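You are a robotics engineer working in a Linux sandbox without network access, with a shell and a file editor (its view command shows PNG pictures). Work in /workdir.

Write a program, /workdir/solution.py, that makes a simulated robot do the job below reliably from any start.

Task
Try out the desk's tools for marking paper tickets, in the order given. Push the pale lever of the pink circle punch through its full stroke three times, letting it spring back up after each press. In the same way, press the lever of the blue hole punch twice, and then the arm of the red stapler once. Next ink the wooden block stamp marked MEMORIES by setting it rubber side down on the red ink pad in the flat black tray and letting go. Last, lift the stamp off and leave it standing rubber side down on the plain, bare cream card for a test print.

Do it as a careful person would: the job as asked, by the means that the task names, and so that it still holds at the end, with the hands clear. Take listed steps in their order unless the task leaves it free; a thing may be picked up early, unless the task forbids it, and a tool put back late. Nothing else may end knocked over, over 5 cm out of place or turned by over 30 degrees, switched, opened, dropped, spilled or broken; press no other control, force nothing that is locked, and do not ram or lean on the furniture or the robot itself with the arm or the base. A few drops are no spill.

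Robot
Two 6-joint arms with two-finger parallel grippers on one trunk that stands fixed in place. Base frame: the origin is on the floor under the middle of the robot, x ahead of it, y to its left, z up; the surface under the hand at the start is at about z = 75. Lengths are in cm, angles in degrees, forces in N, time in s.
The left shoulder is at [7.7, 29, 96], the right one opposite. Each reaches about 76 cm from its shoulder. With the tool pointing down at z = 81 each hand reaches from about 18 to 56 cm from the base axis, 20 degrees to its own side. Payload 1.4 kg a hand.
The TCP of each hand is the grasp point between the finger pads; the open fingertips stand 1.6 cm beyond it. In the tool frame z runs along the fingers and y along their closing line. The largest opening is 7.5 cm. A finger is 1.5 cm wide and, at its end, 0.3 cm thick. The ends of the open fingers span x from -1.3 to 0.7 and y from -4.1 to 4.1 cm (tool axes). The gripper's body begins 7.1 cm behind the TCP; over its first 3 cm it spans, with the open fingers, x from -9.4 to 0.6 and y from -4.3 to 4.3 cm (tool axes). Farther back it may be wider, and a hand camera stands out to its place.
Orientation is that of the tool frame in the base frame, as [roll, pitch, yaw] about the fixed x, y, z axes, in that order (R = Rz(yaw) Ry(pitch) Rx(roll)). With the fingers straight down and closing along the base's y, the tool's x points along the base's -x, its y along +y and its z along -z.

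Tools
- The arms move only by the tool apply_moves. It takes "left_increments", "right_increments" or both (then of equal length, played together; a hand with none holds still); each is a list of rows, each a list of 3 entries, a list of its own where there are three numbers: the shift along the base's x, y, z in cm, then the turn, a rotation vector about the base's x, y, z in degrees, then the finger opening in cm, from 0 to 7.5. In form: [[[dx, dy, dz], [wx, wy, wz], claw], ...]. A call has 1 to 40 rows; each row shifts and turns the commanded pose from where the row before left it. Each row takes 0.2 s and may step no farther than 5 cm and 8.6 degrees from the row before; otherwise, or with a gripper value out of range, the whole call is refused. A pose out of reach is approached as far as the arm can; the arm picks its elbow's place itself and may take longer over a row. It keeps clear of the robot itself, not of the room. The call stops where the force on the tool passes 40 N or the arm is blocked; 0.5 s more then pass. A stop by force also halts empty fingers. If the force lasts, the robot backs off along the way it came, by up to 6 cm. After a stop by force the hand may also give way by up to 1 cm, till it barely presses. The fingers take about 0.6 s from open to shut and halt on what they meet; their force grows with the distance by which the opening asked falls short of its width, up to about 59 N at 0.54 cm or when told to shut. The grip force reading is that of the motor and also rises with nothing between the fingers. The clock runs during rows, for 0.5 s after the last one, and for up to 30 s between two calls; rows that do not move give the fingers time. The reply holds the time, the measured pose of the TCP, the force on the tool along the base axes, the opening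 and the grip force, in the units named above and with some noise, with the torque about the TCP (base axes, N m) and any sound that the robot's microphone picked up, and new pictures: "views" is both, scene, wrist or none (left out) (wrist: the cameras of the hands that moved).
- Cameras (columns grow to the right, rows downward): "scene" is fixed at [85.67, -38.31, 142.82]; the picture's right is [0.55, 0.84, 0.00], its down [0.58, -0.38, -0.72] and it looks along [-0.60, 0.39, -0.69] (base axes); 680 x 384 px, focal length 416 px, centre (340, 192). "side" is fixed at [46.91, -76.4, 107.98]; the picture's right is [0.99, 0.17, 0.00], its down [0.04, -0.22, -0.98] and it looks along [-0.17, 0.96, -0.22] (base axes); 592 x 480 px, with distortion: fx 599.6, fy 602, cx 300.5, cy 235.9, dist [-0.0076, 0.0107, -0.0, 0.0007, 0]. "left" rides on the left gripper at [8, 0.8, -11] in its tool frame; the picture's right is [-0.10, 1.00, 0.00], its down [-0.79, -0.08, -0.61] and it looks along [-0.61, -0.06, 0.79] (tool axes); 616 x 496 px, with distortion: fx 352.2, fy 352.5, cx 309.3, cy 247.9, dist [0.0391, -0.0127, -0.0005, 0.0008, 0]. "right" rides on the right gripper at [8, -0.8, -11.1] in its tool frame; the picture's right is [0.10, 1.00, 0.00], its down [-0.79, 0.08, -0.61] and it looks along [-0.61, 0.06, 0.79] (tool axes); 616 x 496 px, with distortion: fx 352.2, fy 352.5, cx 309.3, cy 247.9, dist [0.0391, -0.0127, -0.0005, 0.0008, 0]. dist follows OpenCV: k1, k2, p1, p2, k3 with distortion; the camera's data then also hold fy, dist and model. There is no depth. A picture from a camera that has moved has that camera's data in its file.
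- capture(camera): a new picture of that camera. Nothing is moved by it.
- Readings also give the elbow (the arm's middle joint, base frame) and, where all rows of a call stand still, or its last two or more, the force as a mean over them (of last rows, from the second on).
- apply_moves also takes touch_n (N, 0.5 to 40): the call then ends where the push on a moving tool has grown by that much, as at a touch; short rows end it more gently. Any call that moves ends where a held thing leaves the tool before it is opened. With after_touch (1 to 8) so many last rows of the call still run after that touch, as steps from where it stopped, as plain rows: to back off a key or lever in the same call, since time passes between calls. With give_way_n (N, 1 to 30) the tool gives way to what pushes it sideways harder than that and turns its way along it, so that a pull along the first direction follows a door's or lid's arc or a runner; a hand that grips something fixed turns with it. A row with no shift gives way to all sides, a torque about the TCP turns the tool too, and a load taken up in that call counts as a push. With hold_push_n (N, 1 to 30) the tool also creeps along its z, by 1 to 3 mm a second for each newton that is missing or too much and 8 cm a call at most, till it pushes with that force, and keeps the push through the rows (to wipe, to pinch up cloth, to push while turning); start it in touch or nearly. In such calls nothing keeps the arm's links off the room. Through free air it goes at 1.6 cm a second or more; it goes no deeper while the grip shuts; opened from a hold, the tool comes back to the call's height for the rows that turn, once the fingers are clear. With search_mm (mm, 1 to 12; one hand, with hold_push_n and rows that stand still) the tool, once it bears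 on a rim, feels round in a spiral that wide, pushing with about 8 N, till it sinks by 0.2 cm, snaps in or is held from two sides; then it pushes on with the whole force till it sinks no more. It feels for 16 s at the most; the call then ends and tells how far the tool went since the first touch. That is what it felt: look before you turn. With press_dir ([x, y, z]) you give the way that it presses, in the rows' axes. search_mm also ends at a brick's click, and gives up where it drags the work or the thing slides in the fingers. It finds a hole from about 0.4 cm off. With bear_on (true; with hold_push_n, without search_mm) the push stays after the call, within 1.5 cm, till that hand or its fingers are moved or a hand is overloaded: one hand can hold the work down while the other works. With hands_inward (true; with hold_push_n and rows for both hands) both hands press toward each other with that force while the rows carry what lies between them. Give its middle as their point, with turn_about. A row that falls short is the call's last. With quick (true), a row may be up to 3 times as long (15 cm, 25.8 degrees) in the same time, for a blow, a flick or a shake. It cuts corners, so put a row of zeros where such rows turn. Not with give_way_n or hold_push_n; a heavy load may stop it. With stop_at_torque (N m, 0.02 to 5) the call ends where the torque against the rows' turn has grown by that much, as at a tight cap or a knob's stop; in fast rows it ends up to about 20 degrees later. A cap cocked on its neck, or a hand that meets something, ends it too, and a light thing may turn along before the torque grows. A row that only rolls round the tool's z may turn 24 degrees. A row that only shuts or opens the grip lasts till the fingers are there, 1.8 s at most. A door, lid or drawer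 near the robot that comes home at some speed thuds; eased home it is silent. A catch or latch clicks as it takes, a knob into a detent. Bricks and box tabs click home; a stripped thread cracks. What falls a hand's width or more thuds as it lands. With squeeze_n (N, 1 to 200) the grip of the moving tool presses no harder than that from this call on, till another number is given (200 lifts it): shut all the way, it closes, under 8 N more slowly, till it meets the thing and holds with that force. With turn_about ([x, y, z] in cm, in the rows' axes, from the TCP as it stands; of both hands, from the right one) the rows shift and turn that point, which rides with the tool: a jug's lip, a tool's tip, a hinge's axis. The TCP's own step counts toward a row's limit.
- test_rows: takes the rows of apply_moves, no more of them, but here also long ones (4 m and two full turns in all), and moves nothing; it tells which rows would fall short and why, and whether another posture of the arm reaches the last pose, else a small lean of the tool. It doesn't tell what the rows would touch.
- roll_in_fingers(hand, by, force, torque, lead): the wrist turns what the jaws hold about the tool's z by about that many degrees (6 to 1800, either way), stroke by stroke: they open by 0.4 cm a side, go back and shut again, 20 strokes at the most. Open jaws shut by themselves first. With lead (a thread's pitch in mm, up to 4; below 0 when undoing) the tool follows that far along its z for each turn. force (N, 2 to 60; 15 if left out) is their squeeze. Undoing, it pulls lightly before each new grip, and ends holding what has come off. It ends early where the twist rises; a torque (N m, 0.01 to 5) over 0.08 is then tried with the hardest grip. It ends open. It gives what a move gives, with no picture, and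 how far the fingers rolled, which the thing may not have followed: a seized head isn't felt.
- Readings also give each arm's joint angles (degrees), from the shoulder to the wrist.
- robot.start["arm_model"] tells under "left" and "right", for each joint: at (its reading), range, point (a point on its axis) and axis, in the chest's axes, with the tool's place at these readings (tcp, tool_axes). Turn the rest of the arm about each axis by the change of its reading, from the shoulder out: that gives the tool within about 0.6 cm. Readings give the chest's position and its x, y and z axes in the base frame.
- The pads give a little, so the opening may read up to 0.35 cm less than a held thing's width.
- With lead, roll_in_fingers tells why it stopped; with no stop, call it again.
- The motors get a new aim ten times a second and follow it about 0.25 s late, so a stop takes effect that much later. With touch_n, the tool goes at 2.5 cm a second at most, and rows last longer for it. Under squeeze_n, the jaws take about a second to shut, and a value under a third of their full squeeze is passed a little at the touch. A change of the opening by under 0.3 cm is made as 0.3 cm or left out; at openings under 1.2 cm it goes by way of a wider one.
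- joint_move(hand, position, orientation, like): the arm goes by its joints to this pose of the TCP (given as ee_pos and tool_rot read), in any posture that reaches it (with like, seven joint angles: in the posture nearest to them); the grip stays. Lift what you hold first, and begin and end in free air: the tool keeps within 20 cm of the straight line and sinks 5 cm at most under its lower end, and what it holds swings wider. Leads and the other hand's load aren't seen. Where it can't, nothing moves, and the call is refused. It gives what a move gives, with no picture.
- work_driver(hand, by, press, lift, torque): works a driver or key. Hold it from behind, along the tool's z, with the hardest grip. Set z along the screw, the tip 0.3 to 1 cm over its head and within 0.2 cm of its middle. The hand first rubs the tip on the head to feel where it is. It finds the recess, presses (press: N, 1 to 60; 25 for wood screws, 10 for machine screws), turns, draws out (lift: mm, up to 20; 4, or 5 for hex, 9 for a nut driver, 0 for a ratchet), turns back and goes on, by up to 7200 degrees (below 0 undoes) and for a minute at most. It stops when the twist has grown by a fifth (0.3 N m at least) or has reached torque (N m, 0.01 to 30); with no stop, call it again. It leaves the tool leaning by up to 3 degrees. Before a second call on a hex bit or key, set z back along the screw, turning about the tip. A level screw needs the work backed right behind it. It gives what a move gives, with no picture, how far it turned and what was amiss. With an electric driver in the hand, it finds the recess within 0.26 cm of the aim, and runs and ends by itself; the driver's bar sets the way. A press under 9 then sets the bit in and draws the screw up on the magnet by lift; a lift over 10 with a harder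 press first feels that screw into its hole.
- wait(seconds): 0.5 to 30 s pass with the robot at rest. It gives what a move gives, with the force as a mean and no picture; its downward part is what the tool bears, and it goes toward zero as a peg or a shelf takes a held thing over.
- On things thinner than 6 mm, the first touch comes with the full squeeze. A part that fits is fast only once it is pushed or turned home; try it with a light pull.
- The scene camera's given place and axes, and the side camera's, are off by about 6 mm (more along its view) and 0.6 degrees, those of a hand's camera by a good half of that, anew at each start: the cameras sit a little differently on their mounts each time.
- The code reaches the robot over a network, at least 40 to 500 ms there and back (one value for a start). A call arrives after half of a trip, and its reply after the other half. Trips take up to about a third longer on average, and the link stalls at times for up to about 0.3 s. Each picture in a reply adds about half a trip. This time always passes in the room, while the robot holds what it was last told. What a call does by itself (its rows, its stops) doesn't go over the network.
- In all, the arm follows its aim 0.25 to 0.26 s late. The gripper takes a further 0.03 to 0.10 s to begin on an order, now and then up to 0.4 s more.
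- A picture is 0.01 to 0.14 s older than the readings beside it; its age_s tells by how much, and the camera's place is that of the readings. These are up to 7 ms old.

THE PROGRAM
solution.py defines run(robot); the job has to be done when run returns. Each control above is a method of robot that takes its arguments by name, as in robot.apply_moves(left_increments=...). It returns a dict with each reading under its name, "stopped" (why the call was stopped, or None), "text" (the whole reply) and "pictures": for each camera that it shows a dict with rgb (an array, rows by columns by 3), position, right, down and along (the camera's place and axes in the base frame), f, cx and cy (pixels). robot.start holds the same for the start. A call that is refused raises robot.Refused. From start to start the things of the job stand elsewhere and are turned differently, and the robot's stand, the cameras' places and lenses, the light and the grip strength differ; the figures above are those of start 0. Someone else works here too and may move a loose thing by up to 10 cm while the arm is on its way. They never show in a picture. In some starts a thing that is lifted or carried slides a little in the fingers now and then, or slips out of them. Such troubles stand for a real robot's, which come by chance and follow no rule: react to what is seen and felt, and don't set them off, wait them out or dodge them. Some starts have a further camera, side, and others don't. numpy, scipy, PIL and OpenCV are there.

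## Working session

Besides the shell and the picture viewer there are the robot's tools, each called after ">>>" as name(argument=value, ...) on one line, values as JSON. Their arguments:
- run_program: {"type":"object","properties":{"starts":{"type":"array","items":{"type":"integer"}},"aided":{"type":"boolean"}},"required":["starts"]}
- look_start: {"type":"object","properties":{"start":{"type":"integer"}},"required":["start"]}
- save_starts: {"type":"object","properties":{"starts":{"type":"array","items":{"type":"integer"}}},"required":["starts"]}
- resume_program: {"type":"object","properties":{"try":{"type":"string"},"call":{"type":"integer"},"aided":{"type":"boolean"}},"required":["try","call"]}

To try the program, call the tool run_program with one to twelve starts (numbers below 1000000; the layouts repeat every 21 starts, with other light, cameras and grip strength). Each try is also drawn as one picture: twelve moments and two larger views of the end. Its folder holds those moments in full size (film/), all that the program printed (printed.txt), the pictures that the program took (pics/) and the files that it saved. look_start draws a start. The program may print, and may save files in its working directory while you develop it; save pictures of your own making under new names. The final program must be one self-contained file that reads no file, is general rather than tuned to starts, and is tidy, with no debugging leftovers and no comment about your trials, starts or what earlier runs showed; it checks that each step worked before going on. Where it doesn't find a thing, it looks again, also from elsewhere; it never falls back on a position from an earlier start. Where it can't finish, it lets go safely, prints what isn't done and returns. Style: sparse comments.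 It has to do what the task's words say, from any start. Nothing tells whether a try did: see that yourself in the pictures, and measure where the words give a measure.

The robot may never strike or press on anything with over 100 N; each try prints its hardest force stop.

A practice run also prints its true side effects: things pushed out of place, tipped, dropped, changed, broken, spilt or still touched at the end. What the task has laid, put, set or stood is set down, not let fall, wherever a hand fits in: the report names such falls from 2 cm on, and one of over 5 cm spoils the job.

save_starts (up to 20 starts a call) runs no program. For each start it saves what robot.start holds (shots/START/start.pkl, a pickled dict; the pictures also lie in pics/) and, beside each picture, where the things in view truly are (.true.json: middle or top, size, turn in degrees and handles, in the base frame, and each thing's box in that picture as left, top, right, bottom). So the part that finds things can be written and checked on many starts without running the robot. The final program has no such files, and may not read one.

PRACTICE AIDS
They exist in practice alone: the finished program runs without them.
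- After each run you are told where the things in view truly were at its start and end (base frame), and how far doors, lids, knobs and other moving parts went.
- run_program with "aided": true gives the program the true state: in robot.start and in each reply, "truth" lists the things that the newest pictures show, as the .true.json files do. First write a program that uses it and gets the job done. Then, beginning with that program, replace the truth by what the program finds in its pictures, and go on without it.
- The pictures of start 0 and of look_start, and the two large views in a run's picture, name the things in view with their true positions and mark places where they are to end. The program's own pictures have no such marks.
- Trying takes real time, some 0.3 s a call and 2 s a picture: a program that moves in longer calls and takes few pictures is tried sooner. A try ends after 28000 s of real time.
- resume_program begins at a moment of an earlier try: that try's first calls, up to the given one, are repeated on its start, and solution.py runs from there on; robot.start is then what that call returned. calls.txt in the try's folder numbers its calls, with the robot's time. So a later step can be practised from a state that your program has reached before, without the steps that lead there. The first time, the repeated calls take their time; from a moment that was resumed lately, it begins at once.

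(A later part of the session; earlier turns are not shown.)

>>> run_program(starts=[70015,70016,70017,70018,70019,70020,70021,70022,70023,70028,70031,70034])

```text
start 70015: the program ran to its end; ended at 310 s after 187 calls; force stops 1, the hardest at 40 N; side effects: none; picture: runs/033_start70015/film.png
truly, at the start (base frame, cm): punch lever middle [39.5, -5.0, 80.8], turned to -14.0 degrees (shut -14.0, open 0.0); hole punch lever middle [38.0, -22.0, 80.8], turned to -0.0 degrees (shut 0.0, open 16.0); stapler arm middle [37.0, 9.9, 79.1], turned to -0.0 degrees (shut 0.0, open 9.0); rubber stamp middle [22.4, 29.9, 76.2], turned -115.0 degrees; red ink pad middle [40.2, 25.1, 75.8], turned 158.0 degrees; card middle [53.6, -3.1, 75.0], turned 145.0 degrees; stapler middle [37.0, 10.0, 76.6], turned -90.0 degrees; hole punch middle [39.0, -22.0, 76.9], turned -90.0 degrees; self-adhesive button middle [57.1, 27.5, 75.4], turned -70.0 degrees; card strip middle [53.0, -36.5, 75.0], turned -93.0 degrees; punch ram middle [39.0, -5.0, 78.8], slid to 1.22 (shut -0.1, open 1.4); short piece of twine middle [59.1, 28.7, 75.3]; circle punch middle [37.8, -5.0, 77.5], turned -90.0 degrees; heart sticker middle [60.3, 25.0, 75.2], turned -90.0 degrees; card strip middle [36.2, -7.0, 76.2], turned -90.0 degrees; long piece of twine middle [62.8, 16.9, 75.5]
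truly, at the end (base frame, cm): punch lever middle [39.6, -5.0, 80.8], turned to -14.0 degrees (shut -14.0, open 0.0); hole punch lever middle [38.0, -22.0, 80.8], turned to -0.0 degrees (shut 0.0, open 16.0); stapler arm middle [37.0, 9.8, 79.1], turned to -0.0 degrees (shut 0.0, open 9.0); rubber stamp middle [54.4, -3.5, 76.3], turned 145.0 degrees; red ink pad middle [40.1, 25.1, 75.8], turned 158.0 degrees; card middle [53.8, -3.2, 75.0], turned 144.0 degrees; hole punch middle [39.1, -22.0, 76.9], turned -90.0 degrees; card strip middle [53.0, -36.5, 75.0], turned -93.0 degrees; black paper offcut middle [51.6, 58.6, 75.0], its own corners [[47.5, 59.2, 75.0], [50.8, 55.1, 75.0], [55.4, 57.5, 75.0], [52.6, 62.7, 75.0]], 100% lying open; film strip paper middle [54.3, 54.0, 75.0], its own corners [[51.6, 54.8, 75.0], [52.7, 51.6, 75.0], [57.0, 53.1, 75.0], [56.0, 56.3, 75.0]], 100% lying open; paper camera middle [54.3, 56.2, 75.2], its own corners [[52.5, 58.4, 75.2], [51.4, 55.8, 75.2], [56.1, 53.9, 75.2], [57.2, 56.5, 75.3]], 100% lying open; white tape roll middle [54.5, 61.8, 75.7], turned -90.0 degrees; starry paper card middle [53.8, 62.6, 75.1], its own corners [[51.7, 66.1, 75.1], [51.3, 58.6, 75.1], [56.0, 59.1, 75.2], [56.2, 66.6, 75.2]], 100% lying open; paper ticket middle [54.5, 61.9, 75.2], its own corners [[52.6, 62.7, 75.2], [54.6, 59.7, 75.2], [56.4, 61.0, 75.3], [54.4, 64.0, 75.2]], 100% lying open; round paper tag middle [57.7, 57.9, 75.3], its own corners [[55.8, 59.8, 75.2], [55.8, 55.8, 75.3], [59.7, 56.0, 75.4], [59.7, 60.1, 75.3]], 100% lying open; sheet of clear wrapping film middle [56.7, 60.5, 75.1], its own corners [[51.8, 68.3, 75.0], [49.9, 54.4, 75.0], [61.6, 52.5, 75.2], [63.4, 67.0, 75.3]], 100% lying open
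truly, parts that move: punch lever turns from -14 (shut) to 0 (open) degrees: -14 at the start, -14 to 0 on the way, -14 at the end; hole punch lever turns from 0 (shut) to 16 (open) degrees: -0 at the start, -0 to 16 on the way, -0 at the end; stapler arm turns from 0 (shut) to 9 (open) degrees: -0 at the start, -0 to 9 on the way, -0 at the end; punch ram slides from -1 (shut) to 14 (open) mm: 12.2 at the start, -0 to 12.2 on the way, 12.2 at the end

start 70016: the program ran to its end; ended at 400 s after 217 calls; force stops 1, the hardest at 40 N; side effects: none; picture: runs/033_start70016/film.png
truly, at the start (base frame, cm): punch lever middle [44.5, -5.0, 80.8], turned to -14.0 degrees (shut -14.0, open 0.0); hole punch lever middle [43.0, -22.0, 80.8], turned to -0.0 degrees (shut 0.0, open 16.0); stapler arm middle [42.0, 9.9, 79.1], turned to -0.0 degrees (shut 0.0, open 9.0); rubber stamp middle [27.1, 27.2, 76.2], turned -20.0 degrees; red ink pad middle [46.9, 34.2, 75.8], turned 81.0 degrees; card middle [58.3, -17.5, 75.0], turned 112.0 degrees; stapler middle [42.0, 10.0, 76.6], turned -90.0 degrees; punch ram middle [44.0, -5.0, 78.8], slid to 1.22 (shut -0.1, open 1.4); circle punch middle [42.8, -5.0, 77.5], turned -90.0 degrees; card strip middle [41.2, -7.0, 76.2], turned -90.0 degrees; hole punch middle [44.0, -22.0, 76.9], turned -90.0 degrees; card strip middle [58.0, -36.5, 75.0], turned -93.0 degrees; self-adhesive button middle [62.1, 27.5, 75.4], turned -70.0 degrees; heart sticker middle [65.3, 25.0, 75.2], turned -90.0 degrees; long piece of twine middle [67.8, 16.9, 75.5]; ticket booth sticker middle [68.3, 11.9, 75.6], turned -90.0 degrees
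truly, at the end (base frame, cm): punch lever middle [44.6, -5.0, 80.8], turned to -14.0 degrees (shut -14.0, open 0.0); hole punch lever middle [43.0, -22.0, 80.8], turned to -0.0 degrees (shut 0.0, open 16.0); stapler arm middle [42.0, 9.8, 79.1], turned to -0.0 degrees (shut 0.0, open 9.0); rubber stamp middle [58.7, -17.9, 76.3], turned -105.0 degrees; red ink pad middle [46.9, 34.2, 75.8], turned 81.0 degrees; card middle [58.7, -17.2, 75.0], turned 110.0 degrees; hole punch middle [44.1, -22.0, 76.9], turned -90.0 degrees; card strip middle [58.0, -36.5, 75.0], turned -93.0 degrees; black paper offcut middle [56.6, 58.6, 75.0], its own corners [[52.5, 59.2, 75.0], [55.8, 55.1, 75.0], [60.4, 57.5, 75.0], [57.6, 62.7, 75.0]], 100% lying open; film strip paper middle [59.3, 53.9, 75.0], its own corners [[56.6, 54.8, 75.0], [57.7, 51.6, 75.0], [62.0, 53.1, 75.0], [61.0, 56.3, 75.0]], 100% lying open; paper camera middle [59.3, 56.2, 75.2], its own corners [[57.5, 58.4, 75.2], [56.4, 55.8, 75.2], [61.1, 53.9, 75.2], [62.2, 56.5, 75.3]], 100% lying open; starry paper card middle [58.8, 62.6, 75.1], its own corners [[56.7, 66.1, 75.1], [56.3, 58.6, 75.1], [61.0, 59.1, 75.2], [61.2, 66.6, 75.2]], 100% lying open; white tape roll middle [59.5, 61.8, 75.7], turned -90.0 degrees; paper ticket middle [59.5, 61.9, 75.2], its own corners [[57.6, 62.7, 75.2], [59.6, 59.7, 75.2], [61.4, 61.0, 75.3], [59.4, 64.0, 75.2]], 100% lying open
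truly, parts that move: punch lever turns from -14 (shut) to 0 (open) degrees: -14 at the start, -14 to 0 on the way, -14 at the end; hole punch lever turns from 0 (shut) to 16 (open) degrees: -0 at the start, -0 to 16 on the way, -0 at the end; stapler arm turns from 0 (shut) to 9 (open) degrees: -0 at the start, -0 to 9 on the way, -0 at the end; punch ram slides from -1 (shut) to 14 (open) mm: 12.2 at the start, -0 to 12.2 on the way, 12.2 at the end

start 70017: the program ran to its end; ended at 388 s after 222 calls; force stops 0; side effects: none; picture: runs/033_start70017/film.png
truly, at the start (base frame, cm): punch lever middle [49.5, -5.0, 80.8], turned to -14.0 degrees (shut -14.0, open 0.0); hole punch lever middle [48.0, -22.0, 80.8], turned to -0.0 degrees (shut 0.0, open 16.0); stapler arm middle [47.0, 9.8, 79.1], turned to -0.0 degrees (shut 0.0, open 9.0); rubber stamp middle [38.4, 16.5, 76.2], turned -28.0 degrees; red ink pad middle [49.6, 29.5, 75.8], turned -51.0 degrees; card middle [62.5, -4.0, 75.0], turned 80.0 degrees; stapler middle [47.0, 10.0, 76.6], turned -90.0 degrees; punch ram middle [49.0, -5.0, 78.8], slid to 1.22 (shut -0.1, open 1.4); card strip middle [46.2, -7.0, 76.2], turned -90.0 degrees; circle punch middle [47.8, -5.0, 77.5], turned -90.0 degrees; hole punch middle [49.0, -22.0, 76.9], turned -90.0 degrees; card strip middle [63.0, -36.5, 75.0], turned -93.0 degrees
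truly, at the end (base frame, cm): punch lever middle [49.7, -5.0, 80.8], turned to -14.0 degrees (shut -14.0, open 0.0); hole punch lever middle [48.0, -22.0, 80.8], turned to -0.0 degrees (shut 0.0, open 16.0); stapler arm middle [47.0, 9.8, 79.1], turned to -0.0 degrees (shut 0.0, open 9.0); rubber stamp middle [63.6, -4.3, 76.3], turned -109.0 degrees; red ink pad middle [49.7, 29.5, 75.8], turned -51.0 degrees; card middle [63.0, -3.5, 75.0], turned 79.0 degrees; hole punch middle [49.1, -22.0, 76.9], turned -90.0 degrees
truly, parts that move: punch lever turns from -14 (shut) to 0 (open) degrees: -14 at the start, -14 to 0 on the way, -14 at the end; hole punch lever turns from 0 (shut) to 16 (open) degrees: -0 at the start, -0 to 16 on the way, -0 at the end; stapler arm turns from 0 (shut) to 9 (open) degrees: -0 at the start, -0 to 9 on the way, -0 at the end; punch ram slides from -1 (shut) to 14 (open) mm: 12.2 at the start, -0 to 12.2 on the way, 12.2 at the end

start 70018: the program ran to its end; ended at 312 s after 196 calls; force stops 0; side effects: none; picture: runs/033_start70018/film.png
truly, at the start (base frame, cm): punch lever middle [44.5, -5.0, 80.8], turned to -14.0 degrees (shut -14.0, open 0.0); hole punch lever middle [43.0, -22.0, 80.8], turned to -0.0 degrees (shut 0.0, open 16.0); stapler arm middle [42.0, 9.9, 79.1], turned to -0.0 degrees (shut 0.0, open 9.0); rubber stamp middle [28.2, 10.9, 76.2], turned 119.0 degrees; red ink pad middle [42.6, 22.9, 75.8], turned -167.0 degrees; card middle [60.0, -0.7, 75.0], turned 155.0 degrees; punch ram middle [44.0, -5.0, 78.8], slid to 1.22 (shut -0.1, open 1.4); card strip middle [41.2, -7.0, 76.2], turned -90.0 degrees; circle punch middle [42.8, -5.0, 77.5], turned -90.0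 degrees; stapler middle [42.0, 10.0, 76.6], turned -90.0 degrees; hole punch middle [44.0, -22.0, 76.9], turned -90.0 degrees; self-adhesive button middle [62.1, 27.5, 75.4], turned -70.0 degrees; short piece of twine middle [64.1, 28.7, 75.3]; heart sticker middle [65.3, 25.0, 75.2], turned -90.0 degrees; long piece of twine middle [67.8, 16.9, 75.5]; scrapbook page middle [69.6, 23.0, 75.2], turned -95.0 degrees
truly, at the end (base frame, cm): punch lever middle [44.6, -5.0, 80.8], turned to -14.0 degrees (shut -14.0, open 0.0); hole punch lever middle [43.0, -22.0, 80.8], turned to -0.0 degrees (shut 0.0, open 16.0); stapler arm middle [42.0, 9.8, 79.1], turned to -0.0 degrees (shut 0.0, open 9.0); rubber stamp middle [60.1, -0.6, 76.3], turned 140.0 degrees; red ink pad middle [42.6, 23.0, 75.8], turned -167.0 degrees; card middle [60.1, -0.7, 75.0], turned 156.0 degrees; hole punch middle [44.1, -22.0, 76.9], turned -90.0 degrees; card strip middle [58.0, -36.5, 75.0], turned -93.0 degrees
truly, parts that move: punch lever turns from -14 (shut) to 0 (open) degrees: -14 at the start, -14 to 0 on the way, -14 at the end; hole punch lever turns from 0 (shut) to 16 (open) degrees: -0 at the start, -0 to 16 on the way, -0 at the end; stapler arm turns from 0 (shut) to 9 (open) degrees: -0 at the start, -0 to 9 on the way, -0 at the end; punch ram slides from -1 (shut) to 14 (open) mm: 12.2 at the start, -0 to 12.2 on the way, 12.2 at the end

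start 70019: the program ran to its end; ended at 379 s after 208 calls; force stops 0; side effects: none; picture: runs/033_start70019/film.png
truly, at the start (base frame, cm): punch lever middle [49.5, -5.0, 80.8], turned to -14.0 degrees (shut -14.0, open 0.0); hole punch lever middle [48.0, -22.0, 80.8], turned to -0.0 degrees (shut 0.0, open 16.0); stapler arm middle [47.0, 9.9, 79.1], turned to -0.0 degrees (shut 0.0, open 9.0); rubber stamp middle [31.3, 30.9, 76.2], turned 3.0 degrees; red ink pad middle [41.7, 29.0, 75.8], turned -121.0 degrees; card middle [62.9, -10.9, 75.0], turned 113.0 degrees; stapler middle [47.0, 10.0, 76.6], turned -90.0 degrees; punch ram middle [49.0, -5.0, 78.8], slid to 1.22 (shut -0.1, open 1.4); card strip middle [46.2, -7.0, 76.2], turned -90.0 degrees; circle punch middle [47.9, -5.0, 77.5], turned -90.0 degrees; hole punch middle [49.0, -22.0, 76.9], turned -90.0 degrees; card strip middle [63.0, -36.5, 75.0], turned -93.0 degrees
truly, at the end (base frame, cm): punch lever middle [49.6, -5.0, 80.8], turned to -14.0 degrees (shut -14.0, open 0.0); hole punch lever middle [48.0, -22.0, 80.8], turned to -0.0 degrees (shut 0.0, open 16.0); stapler arm middle [47.0, 9.8, 79.1], turned to -0.0 degrees (shut 0.0, open 9.0); rubber stamp middle [63.4, -11.8, 76.3], turned 68.0 degrees; red ink pad middle [41.7, 28.9, 75.8], turned -121.0 degrees; card middle [63.3, -10.5, 75.0], turned 113.0 degrees; hole punch middle [49.1, -22.0, 76.9], turned -90.0 degrees
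truly, parts that move: punch lever turns from -14 (shut) to 0 (open) degrees: -14 at the start, -14 to 0 on the way, -14 at the end; hole punch lever turns from 0 (shut) to 16 (open) degrees: -0 at the start, -0 to 16 on the way, -0 at the end; stapler arm turns from 0 (shut) to 9 (open) degrees: -0 at the start, -0 to 9 on the way, -0 at the end; punch ram slides from -1 (shut) to 14 (open) mm: 12.2 at the start, -0 to 12.2 on the way, 12.2 at the end

start 70020: the program ran to its end; ended at 642 s after 434 calls; force stops 0; side effects: stamp memories is still touched; picture: runs/033_start70020/film.png
truly, at the start (base frame, cm): punch lever middle [49.5, 0.0, 80.8], turned to -14.0 degrees (shut -14.0, open 0.0); hole punch lever middle [48.0, -17.0, 80.8], turned to -0.0 degrees (shut 0.0, open 16.0); stapler arm middle [47.0, 14.8, 79.1], turned to -0.0 degrees (shut 0.0, open 9.0); rubber stamp middle [30.4, 39.0, 76.2], turned -56.0 degrees; red ink pad middle [49.5, 43.0, 75.8], turned -89.0 degrees; card middle [62.9, -6.1, 75.0], turned 83.0 degrees; stapler middle [47.0, 15.0, 76.6], turned -90.0 degrees; hole punch middle [49.0, -17.0, 76.9], turned -90.0 degrees; punch ram middle [49.0, 0.0, 78.8], slid to 1.22 (shut -0.1, open 1.4); circle punch middle [47.9, 0.0, 77.5], turned -90.0 degrees; card strip middle [46.2, -2.0, 76.2], turned -90.0 degrees; card strip middle [63.0, -31.5, 75.0], turned -93.0 degrees; self-adhesive button middle [67.1, 32.5, 75.4], turned -70.0 degrees; short piece of twine middle [69.1, 33.7, 75.3]
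truly, at the end (base frame, cm): punch lever middle [50.3, -1.2, 80.8], turned to -14.0 degrees (shut -14.0, open 0.0); hole punch lever middle [48.0, -17.0, 80.8], turned to -0.0 degrees (shut 0.0, open 16.0); stapler arm middle [47.0, 14.8, 79.1], turned to -0.0 degrees (shut 0.0, open 9.0); rubber stamp middle [36.1, -14.1, 80.1], turned 135.0 degrees; red ink pad middle [49.5, 43.0, 75.8], turned -89.0 degrees; card middle [62.7, -5.6, 75.0], turned 86.0 degrees; card strip middle [46.8, -2.9, 76.2], turned -95.0 degrees; hole punch middle [49.1, -17.0, 76.9], turned -90.0 degrees; punch ram middle [49.7, -1.1, 78.8], slid to 1.22 (shut -0.1, open 1.4); circle punch middle [48.6, -1.0, 77.5], turned -95.0 degrees; stapler middle [47.0, 15.0, 76.6], turned -90.0 degrees; card strip middle [63.0, -31.5, 75.0], turned -93.0 degrees; self-adhesive button middle [71.5, -13.5, 75.3], turned -40.0 degrees; self-adhesive button middle [72.5, -8.5, 75.3], turned -65.0 degrees; self-adhesive button middle [72.5, -18.5, 75.3], turned -15.0 degrees; self-adhesive button middle [72.0, -3.5, 75.3], turned -90.0 degrees
truly, parts that move: punch lever turns from -14 (shut) to 0 (open) degrees: -14 at the start, -14 to 0 on the way, -14 at the end; hole punch lever turns from 0 (shut) to 16 (open) degrees: -0 at the start, -0 to 16 on the way, -0 at the end; stapler arm turns from 0 (shut) to 9 (open) degrees: -0 at the start, -0 to 9 on the way, -0 at the end; punch ram slides from -1 (shut) to 14 (open) mm: 12.2 at the start, -0 to 12.2 on the way, 12.2 at the end
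Trying again: the stamp did not come to rest where it should.
Trying again: the stamp did not come to rest where it should.
Trying again: the stamp did not come to rest where it should.
Trying again: the stamp did not come to rest where it should.
Trying again: the stamp did not come to rest where it should.
Trying again: the stamp did not come to rest where it should.
Trying again: the stamp did not come to rest where it should.
Trying again: the stamp did not come to rest where it should.
Stopped: the stamp did not come to rest where it should. Not done: standing the stamp on the card.
The stamp could not be put down: the stamp did not come to rest where it should.

start 70021: the program ran to its end; ended at 316 s after 188 calls; force stops 0; side effects: none; picture: runs/033_start70021/film.png
truly, at the start (base frame, cm): punch lever middle [39.5, -5.0, 80.8], turned to -14.0 degrees (shut -14.0, open 0.0); hole punch lever middle [38.0, -22.0, 80.8], turned to -0.0 degrees (shut 0.0, open 16.0); stapler arm middle [37.0, 9.9, 79.1], turned to -0.0 degrees (shut 0.0, open 9.0); rubber stamp middle [25.3, 17.0, 76.2], turned -167.0 degrees; red ink pad middle [40.5, 27.8, 75.8], turned 56.0 degrees; card middle [52.9, -11.8, 75.0], turned -51.0 degrees; stapler middle [37.0, 10.0, 76.6], turned -90.0 degrees; punch ram middle [39.0, -5.0, 78.8], slid to 1.22 (shut -0.1, open 1.4); card strip middle [36.2, -7.0, 76.2], turned -90.0 degrees; circle punch middle [37.8, -5.0, 77.5], turned -90.0 degrees; hole punch middle [39.0, -22.0, 76.9], turned -90.0 degrees; self-adhesive button middle [57.1, 27.5, 75.4], turned -70.0 degrees; short piece of twine middle [59.1, 28.7, 75.3]; heart sticker middle [60.3, 25.0, 75.2], turned -90.0 degrees; long piece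 of twine middle [62.8, 16.9, 75.5]; ticket booth sticker middle [63.3, 11.9, 75.6], turned -90.0 degrees
truly, at the end (base frame, cm): punch lever middle [39.6, -5.0, 80.8], turned to -14.0 degrees (shut -14.0, open 0.0); hole punch lever middle [38.0, -22.0, 80.8], turned to -0.0 degrees (shut 0.0, open 16.0); stapler arm middle [37.0, 9.8, 79.1], turned to -0.0 degrees (shut 0.0, open 9.0); rubber stamp middle [52.4, -11.6, 76.3], turned 121.0 degrees; red ink pad middle [40.6, 27.7, 75.8], turned 55.0 degrees; card middle [53.0, -11.9, 75.0], turned -51.0 degrees; hole punch middle [39.1, -22.0, 76.9], turned -90.0 degrees; card strip middle [53.0, -36.5, 75.0], turned -93.0 degrees; black paper offcut middle [51.6, 58.6, 75.0], its own corners [[47.5, 59.2, 75.0], [50.8, 55.1, 75.0], [55.4, 57.5, 75.0], [52.6, 62.7, 75.0]], 100% lying open; film strip paper middle [54.3, 54.0, 75.0], its own corners [[51.6, 54.8, 75.0], [52.7, 51.6, 75.0], [57.0, 53.1, 75.0], [56.0, 56.3, 75.0]], 100% lying open; paper camera middle [54.3, 56.2, 75.2], its own corners [[52.5, 58.4, 75.2], [51.4, 55.8, 75.2], [56.1, 53.9, 75.2], [57.2, 56.5, 75.3]], 100% lying open; seat ticket middle [54.2, 61.1, 75.2], its own corners [[53.0, 63.3, 75.2], [53.6, 58.6, 75.2], [55.2, 58.9, 75.2], [55.1, 63.6, 75.2]], 100% lying open; white tape roll middle [54.5, 61.8, 75.7], turned -90.0 degrees; starry paper card middle [53.8, 62.6, 75.1], its own corners [[51.7, 66.1, 75.1], [51.3, 58.6, 75.1], [56.0, 59.1, 75.2], [56.2, 66.6, 75.2]], 100% lying open; paper ticket middle [54.5, 61.9, 75.2], its own corners [[52.6, 62.7, 75.2], [54.6, 59.7, 75.2], [56.4, 61.0, 75.3], [54.4, 64.0, 75.2]], 100% lying open; round paper tag middle [57.7, 57.9, 75.3], its own corners [[55.8, 59.8, 75.2], [55.8, 55.8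, 75.3], [59.7, 56.0, 75.4], [59.7, 60.1, 75.3]], 100% lying open
truly, parts that move: punch lever turns from -14 (shut) to 0 (open) degrees: -14 at the start, -14 to 0 on the way, -14 at the end; hole punch lever turns from 0 (shut) to 16 (open) degrees: -0 at the start, -0 to 16 on the way, -0 at the end; stapler arm turns from 0 (shut) to 9 (open) degrees: -0 at the start, -0 to 9 on the way, -0 at the end; punch ram slides from -1 (shut) to 14 (open) mm: 12.2 at the start, -0 to 12.2 on the way, 12.2 at the end

start 70022: the program ran to its end; ended at 308 s after 187 calls; force stops 1, the hardest at 40 N; side effects: none; picture: runs/033_start70022/film.png
truly, at the start (base frame, cm): punch lever middle [44.5, -5.0, 80.8], turned to -14.0 degrees (shut -14.0, open 0.0); hole punch lever middle [43.0, -22.0, 80.8], turned to -0.0 degrees (shut 0.0, open 16.0); stapler arm middle [42.0, 9.9, 79.1], turned to -0.0 degrees (shut 0.0, open 9.0); rubber stamp middle [28.0, 27.9, 76.2], turned 37.0 degrees; red ink pad middle [45.2, 29.3, 75.8], turned -145.0 degrees; card middle [58.4, -1.4, 75.0], turned 115.0 degrees; stapler middle [42.0, 10.0, 76.6], turned -90.0 degrees; punch ram middle [44.0, -5.0, 78.8], slid to 1.22 (shut -0.1, open 1.4); hole punch middle [44.0, -22.0, 76.9], turned -90.0 degrees; circle punch middle [42.8, -5.0, 77.5], turned -90.0 degrees; self-adhesive button middle [62.1, 27.5, 75.4], turned -70.0 degrees; card strip middle [41.2, -7.0, 76.2], turned -90.0 degrees; short piece of twine middle [64.1, 28.7, 75.3]; heart sticker middle [65.3, 25.0, 75.2], turned -90.0 degrees; card strip middle [58.0, -36.5, 75.0], turned -93.0 degrees; long piece of twine middle [67.8, 16.9, 75.5]
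truly, at the end (base frame, cm): punch lever middle [44.7, -5.0, 80.8], turned to -14.0 degrees (shut -14.0, open 0.0); hole punch lever middle [43.0, -22.0, 80.8], turned to -0.0 degrees (shut 0.0, open 16.0); stapler arm middle [42.0, 9.8, 79.1], turned to -0.0 degrees (shut 0.0, open 9.0); rubber stamp middle [58.6, -1.1, 76.3], turned -66.0 degrees; red ink pad middle [45.3, 29.1, 75.8], turned -146.0 degrees; card middle [58.6, -1.5, 75.0], turned 115.0 degrees; hole punch middle [44.1, -22.0, 76.9], turned -90.0 degrees; card strip middle [58.0, -36.5, 75.0], turned -93.0 degrees; black paper offcut middle [56.6, 58.6, 75.0], its own corners [[52.5, 59.2, 75.0], [55.8, 55.1, 75.0], [60.4, 57.5, 75.0], [57.6, 62.7, 75.0]], 100% lying open; film strip paper middle [59.3, 53.9, 75.0], its own corners [[56.6, 54.8, 75.0], [57.7, 51.6, 75.0], [62.0, 53.1, 75.0], [61.0, 56.3, 75.0]], 100% lying open; paper camera middle [59.3, 56.2, 75.2], its own corners [[57.5, 58.4, 75.2], [56.4, 55.8, 75.2], [61.1, 53.9, 75.2], [62.2, 56.5, 75.3]], 100% lying open; seat ticket middle [59.2, 61.1, 75.2], its own corners [[58.0, 63.3, 75.2], [58.6, 58.6, 75.2], [60.2, 58.9, 75.2], [60.1, 63.6, 75.2]], 100% lying open; white tape roll middle [59.5, 61.8, 75.7], turned -90.0 degrees
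truly, parts that move: punch lever turns from -14 (shut) to 0 (open) degrees: -14 at the start, -14 to 0 on the way, -14 at the end; hole punch lever turns from 0 (shut) to 16 (open) degrees: -0 at the start, -0 to 16 on the way, -0 at the end; stapler arm turns from 0 (shut) to 9 (open) degrees: -0 at the start, -0 to 9 on the way, -0 at the end; punch ram slides from -1 (shut) to 14 (open) mm: 12.2 at the start, -0 to 12.2 on the way, 12.2 at the end

start 70023: the program ran to its end; ended at 332 s after 202 calls; force stops 0; side effects: none; picture: runs/033_start70023/film.png
truly, at the start (base frame, cm): punch lever middle [49.5, -10.0, 80.8], turned to -14.0 degrees (shut -14.0, open 0.0); hole punch lever middle [48.0, -27.0, 80.8], turned to -0.0 degrees (shut 0.0, open 16.0); stapler arm middle [47.0, 4.9, 79.1], turned to -0.0 degrees (shut 0.0, open 9.0); rubber stamp middle [41.9, 31.0, 76.2], turned 171.0 degrees; red ink pad middle [48.3, 23.7, 75.8], turned 7.0 degrees; card middle [63.7, -6.4, 75.0], turned -47.0 degrees; stapler middle [47.0, 5.0, 76.6], turned -90.0 degrees; hole punch middle [49.0, -27.0, 76.9], turned -90.0 degrees; punch ram middle [49.0, -10.0, 78.8], slid to 1.22 (shut -0.1, open 1.4); card strip middle [46.2, -12.0, 76.2], turned -90.0 degrees; circle punch middle [47.9, -10.0, 77.5], turned -90.0 degrees; card strip middle [63.0, -41.5, 75.0], turned -93.0 degrees; self-adhesive button middle [67.1, 22.5, 75.4], turned -70.0 degrees
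truly, at the end (base frame, cm): punch lever middle [49.6, -10.0, 80.8], turned to -14.0 degrees (shut -14.0, open 0.0); hole punch lever middle [48.0, -27.0, 80.8], turned to -0.0 degrees (shut 0.0, open 16.0); stapler arm middle [47.0, 4.8, 79.1], turned to -0.0 degrees (shut 0.0, open 9.0); rubber stamp middle [63.3, -5.8, 76.3], turned 132.0 degrees; red ink pad middle [48.3, 23.7, 75.8], turned 8.0 degrees; card middle [63.9, -6.5, 75.0], turned -47.0 degrees; hole punch middle [49.1, -27.0, 76.9], turned -90.0 degrees
truly, parts that move: punch lever turns from -14 (shut) to 0 (open) degrees: -14 at the start, -14 to 0 on the way, -14 at the end; hole punch lever turns from 0 (shut) to 16 (open) degrees: -0 at the start, -0 to 16 on the way, -0 at the end; stapler arm turns from 0 (shut) to 9 (open) degrees: -0 at the start, -0 to 9 on the way, -0 at the end; punch ram slides from -1 (shut) to 14 (open) mm: 12.2 at the start, -0 to 12.2 on the way, 12.2 at the end

start 70028: the program ran to its end; ended at 361 s after 208 calls; force stops 0; side effects: none; picture: runs/033_start70028/film.png
truly, at the start (base frame, cm): punch lever middle [44.5, -5.0, 80.8], turned to -14.0 degrees (shut -14.0, open 0.0); hole punch lever middle [43.0, -22.0, 80.8], turned to -0.0 degrees (shut 0.0, open 16.0); stapler arm middle [42.0, 9.9, 79.1], turned to -0.0 degrees (shut 0.0, open 9.0); rubber stamp middle [41.0, 33.3, 76.2], turned -110.0 degrees; red ink pad middle [44.7, 23.9, 75.8], turned 169.0 degrees; card middle [56.9, -5.7, 75.0], turned 83.0 degrees; stapler middle [42.0, 10.0, 76.6], turned -90.0 degrees; punch ram middle [44.0, -5.0, 78.8], slid to 1.22 (shut -0.1, open 1.4); circle punch middle [42.8, -5.0, 77.5], turned -90.0 degrees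; card strip middle [41.2, -7.0, 76.2], turned -90.0 degrees; hole punch middle [44.0, -22.0, 76.9], turned -90.0 degrees; card strip middle [58.0, -36.5, 75.0], turned -93.0 degrees; self-adhesive button middle [62.1, 27.5, 75.4], turned -70.0 degrees; short piece of twine middle [64.1, 28.7, 75.3]; heart sticker middle [65.3, 25.0, 75.2], turned -90.0 degrees; long piece of twine middle [67.8, 16.9, 75.5]
truly, at the end (base frame, cm): punch lever middle [44.6, -5.0, 80.8], turned to -14.0 degrees (shut -14.0, open 0.0); hole punch lever middle [43.0, -22.0, 80.8], turned to -0.0 degrees (shut 0.0, open 16.0); stapler arm middle [42.0, 9.8, 79.1], turned to -0.0 degrees (shut 0.0, open 9.0); rubber stamp middle [57.0, -4.6, 76.3], turned 98.0 degrees; red ink pad middle [44.7, 24.0, 75.8], turned 169.0 degrees; card middle [56.9, -5.7, 75.0], turned 83.0 degrees; hole punch middle [44.0, -22.0, 76.9], turned -90.0 degrees; card strip middle [58.0, -36.5, 75.0], turned -93.0 degrees; black paper offcut middle [56.6, 58.6, 75.0], its own corners [[52.5, 59.2, 75.0], [55.8, 55.1, 75.0], [60.4, 57.5, 75.0], [57.6, 62.7, 75.0]], 100% lying open; film strip paper middle [59.3, 53.9, 75.0], its own corners [[56.6, 54.8, 75.0], [57.7, 51.6, 75.0], [62.0, 53.1, 75.0], [61.0, 56.3, 75.0]], 100% lying open; paper camera middle [59.3, 56.2, 75.2], its own corners [[57.5, 58.4, 75.2], [56.4, 55.8, 75.2], [61.1, 53.9, 75.2], [62.2, 56.5, 75.3]], 100% lying open; white tape roll middle [59.5, 61.8, 75.7], turned -90.0 degrees; starry paper card middle [58.8, 62.6, 75.1], its own corners [[56.7, 66.1, 75.1], [56.3, 58.6, 75.1], [61.0, 59.1, 75.2], [61.2, 66.6, 75.2]], 100% lying open; paper ticket middle [59.5, 61.9, 75.2], its own corners [[57.6, 62.7, 75.2], [59.6, 59.7, 75.2],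 [61.4, 61.0, 75.3], [59.4, 64.0, 75.2]], 100% lying open
truly, parts that move: punch lever turns from -14 (shut) to 0 (open) degrees: -14 at the start, -14 to 0 on the way, -14 at the end; hole punch lever turns from 0 (shut) to 16 (open) degrees: -0 at the start, -0 to 16 on the way, -0 at the end; stapler arm turns from 0 (shut) to 9 (open) degrees: -0 at the start, -0 to 9 on the way, -0 at the end; punch ram slides from -1 (shut) to 14 (open) mm: 12.2 at the start, -0 to 12.2 on the way, 12.2 at the end
Trying again: the stamp has slid in the fingers.

start 70031: the program ran to its end; ended at 625 s after 324 calls; force stops 0; side effects: none; picture: runs/033_start70031/film.png
truly, at the start (base frame, cm): punch lever middle [44.5, -10.0, 80.8], turned to -14.0 degrees (shut -14.0, open 0.0); hole punch lever middle [43.0, -27.0, 80.8], turned to -0.0 degrees (shut 0.0, open 16.0); stapler arm middle [42.0, 4.9, 79.1], turned to -0.0 degrees (shut 0.0, open 9.0); rubber stamp middle [28.8, 11.3, 76.2], turned -128.0 degrees; red ink pad middle [41.5, 28.9, 75.8], turned -82.0 degrees; card middle [58.2, -10.6, 75.0], turned -26.0 degrees; punch ram middle [44.0, -10.0, 78.8], slid to 1.22 (shut -0.1, open 1.4); card strip middle [41.2, -12.0, 76.2], turned -90.0 degrees; circle punch middle [42.8, -10.0, 77.5], turned -90.0 degrees; hole punch middle [44.0, -27.0, 76.9], turned -90.0 degrees; stapler middle [42.0, 5.0, 76.6], turned -90.0 degrees; self-adhesive button middle [67.0, -13.5, 75.3], turned -90.0 degrees; self-adhesive button middle [66.5, -23.5, 75.3], turned -40.0 degrees; self-adhesive button middle [67.5, -18.5, 75.3], turned -65.0 degrees
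truly, at the end (base frame, cm): punch lever middle [44.6, -10.0, 80.8], turned to -14.0 degrees (shut -14.0, open 0.0); hole punch lever middle [43.0, -27.0, 80.8], turned to -0.0 degrees (shut 0.0, open 16.0); stapler arm middle [42.0, 4.8, 79.1], turned to -0.0 degrees (shut 0.0, open 9.0); rubber stamp middle [58.7, -10.7, 76.3], turned 73.0 degrees; red ink pad middle [41.7, 28.9, 75.8], turned -82.0 degrees; card middle [58.3, -10.3, 75.0], turned -26.0 degrees; hole punch middle [44.1, -27.0, 76.9], turned -90.0 degrees; black paper offcut middle [56.6, 53.6, 75.0], its own corners [[52.5, 54.2, 75.0], [55.8, 50.1, 75.0], [60.4, 52.5, 75.0], [57.6, 57.7, 75.0]], 100% lying open; card strip middle [58.0, -41.5, 75.0], turned -93.0 degrees; film strip paper middle [59.3, 48.9, 75.0], its own corners [[56.6, 49.8, 75.0], [57.7, 46.6, 75.0], [62.0, 48.1, 75.0], [61.0, 51.3, 75.0]], 100% lying open; paper camera middle [59.3, 51.2, 75.2], its own corners [[57.5, 53.4, 75.2], [56.4, 50.8, 75.2], [61.1, 48.9, 75.2], [62.2, 51.5, 75.3]], 100% lying open; card strip middle [41.2, -12.0, 76.2], turned -90.0 degrees; seat ticket middle [59.2, 56.1, 75.2], its own corners [[58.0, 58.3, 75.2], [58.6, 53.6, 75.2], [60.2, 53.9, 75.2], [60.1, 58.6, 75.2]], 100% lying open; starry paper card middle [58.8, 57.6, 75.1], its own corners [[56.7, 61.1, 75.1], [56.3, 53.6, 75.1], [61.0, 54.1, 75.2], [61.2, 61.6, 75.2]], 100% lying open; white tape roll middle [59.5, 56.8, 75.7], turned -90.0 degrees; paper ticket middle [59.5, 56.9, 75.2], its own corners [[57.6, 57.7, 75.2], [59.6, 54.7, 75.2], [61.4, 56.0, 75.3], [59.4, 59.0, 75.2]], 100% lying open
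truly, parts that move: punch lever turns from -14 (shut) to 0 (open) degrees: -14 at the start, -14 to 0 on the way, -14 at the end; hole punch lever turns from 0 (shut) to 16 (open) degrees: -0 at the start, -0 to 16 on the way, -0 at the end; stapler arm turns from 0 (shut) to 9 (open) degrees: -0 at the start, -0 to 9 on the way, -0 at the end; punch ram slides from -1 (shut) to 14 (open) mm: 12.2 at the start, -0 to 12.2 on the way, 12.2 at the end
Trying again: the stamp did not come to rest where it should.
Trying again: the stamp did not come to rest where it should.
Trying again: the stamp did not come to rest where it should.
Trying again: the stamp did not come to rest where it should.

start 70034: the program ran to its end; ended at 373 s after 223 calls; force stops 0; side effects: none; picture: runs/033_start70034/film.png
truly, at the start (base frame, cm): punch lever middle [49.5, -5.0, 80.8], turned to -14.0 degrees (shut -14.0, open 0.0); hole punch lever middle [48.0, -22.0, 80.8], turned to -0.0 degrees (shut 0.0, open 16.0); stapler arm middle [47.0, 9.8, 79.1], turned to -0.0 degrees (shut 0.0, open 9.0); rubber stamp middle [41.4, 18.8, 76.2], turned 69.0 degrees; red ink pad middle [45.5, 37.6, 75.8], turned 20.0 degrees; card middle [68.9, -2.0, 75.0], turned -4.0 degrees; punch ram middle [49.0, -5.0, 78.8], slid to 1.22 (shut -0.1, open 1.4); card strip middle [46.2, -7.0, 76.2], turned -90.0 degrees; circle punch middle [47.8, -5.0, 77.5], turned -90.0 degrees; stapler middle [47.0, 10.0, 76.6], turned -90.0 degrees; hole punch middle [49.0, -22.0, 76.9], turned -90.0 degrees; self-adhesive button middle [67.1, 27.5, 75.4], turned -70.0 degrees; short piece of twine middle [69.1, 28.7, 75.3]; heart sticker middle [70.3, 25.0, 75.2], turned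 -90.0 degrees
truly, at the end (base frame, cm): punch lever middle [49.7, -5.0, 80.8], turned to -14.0 degrees (shut -14.0, open 0.0); hole punch lever middle [48.0, -22.0, 80.8], turned to -0.0 degrees (shut 0.0, open 16.0); stapler arm middle [47.0, 9.8, 79.1], turned to -0.0 degrees (shut 0.0, open 9.0); rubber stamp middle [68.1, -1.8, 76.3], turned -146.0 degrees; red ink pad middle [45.5, 37.5, 75.8], turned 20.0 degrees; card middle [69.5, -1.7, 75.0], turned -5.0 degrees; hole punch middle [49.1, -22.0, 76.9], turned -90.0 degrees
truly, parts that move: punch lever turns from -14 (shut) to 0 (open) degrees: -14 at the start, -14 to 0 on the way, -14 at the end; hole punch lever turns from 0 (shut) to 16 (open) degrees: -0 at the start, -0 to 16 on the way, -0 at the end; stapler arm turns from 0 (shut) to 9 (open) degrees: -0 at the start, -0 to 9 on the way, -0 at the end; punch ram slides from -1 (shut) to 14 (open) mm: 12.2 at the start, -0 to 12.2 on the way, 12.2 at the end
```

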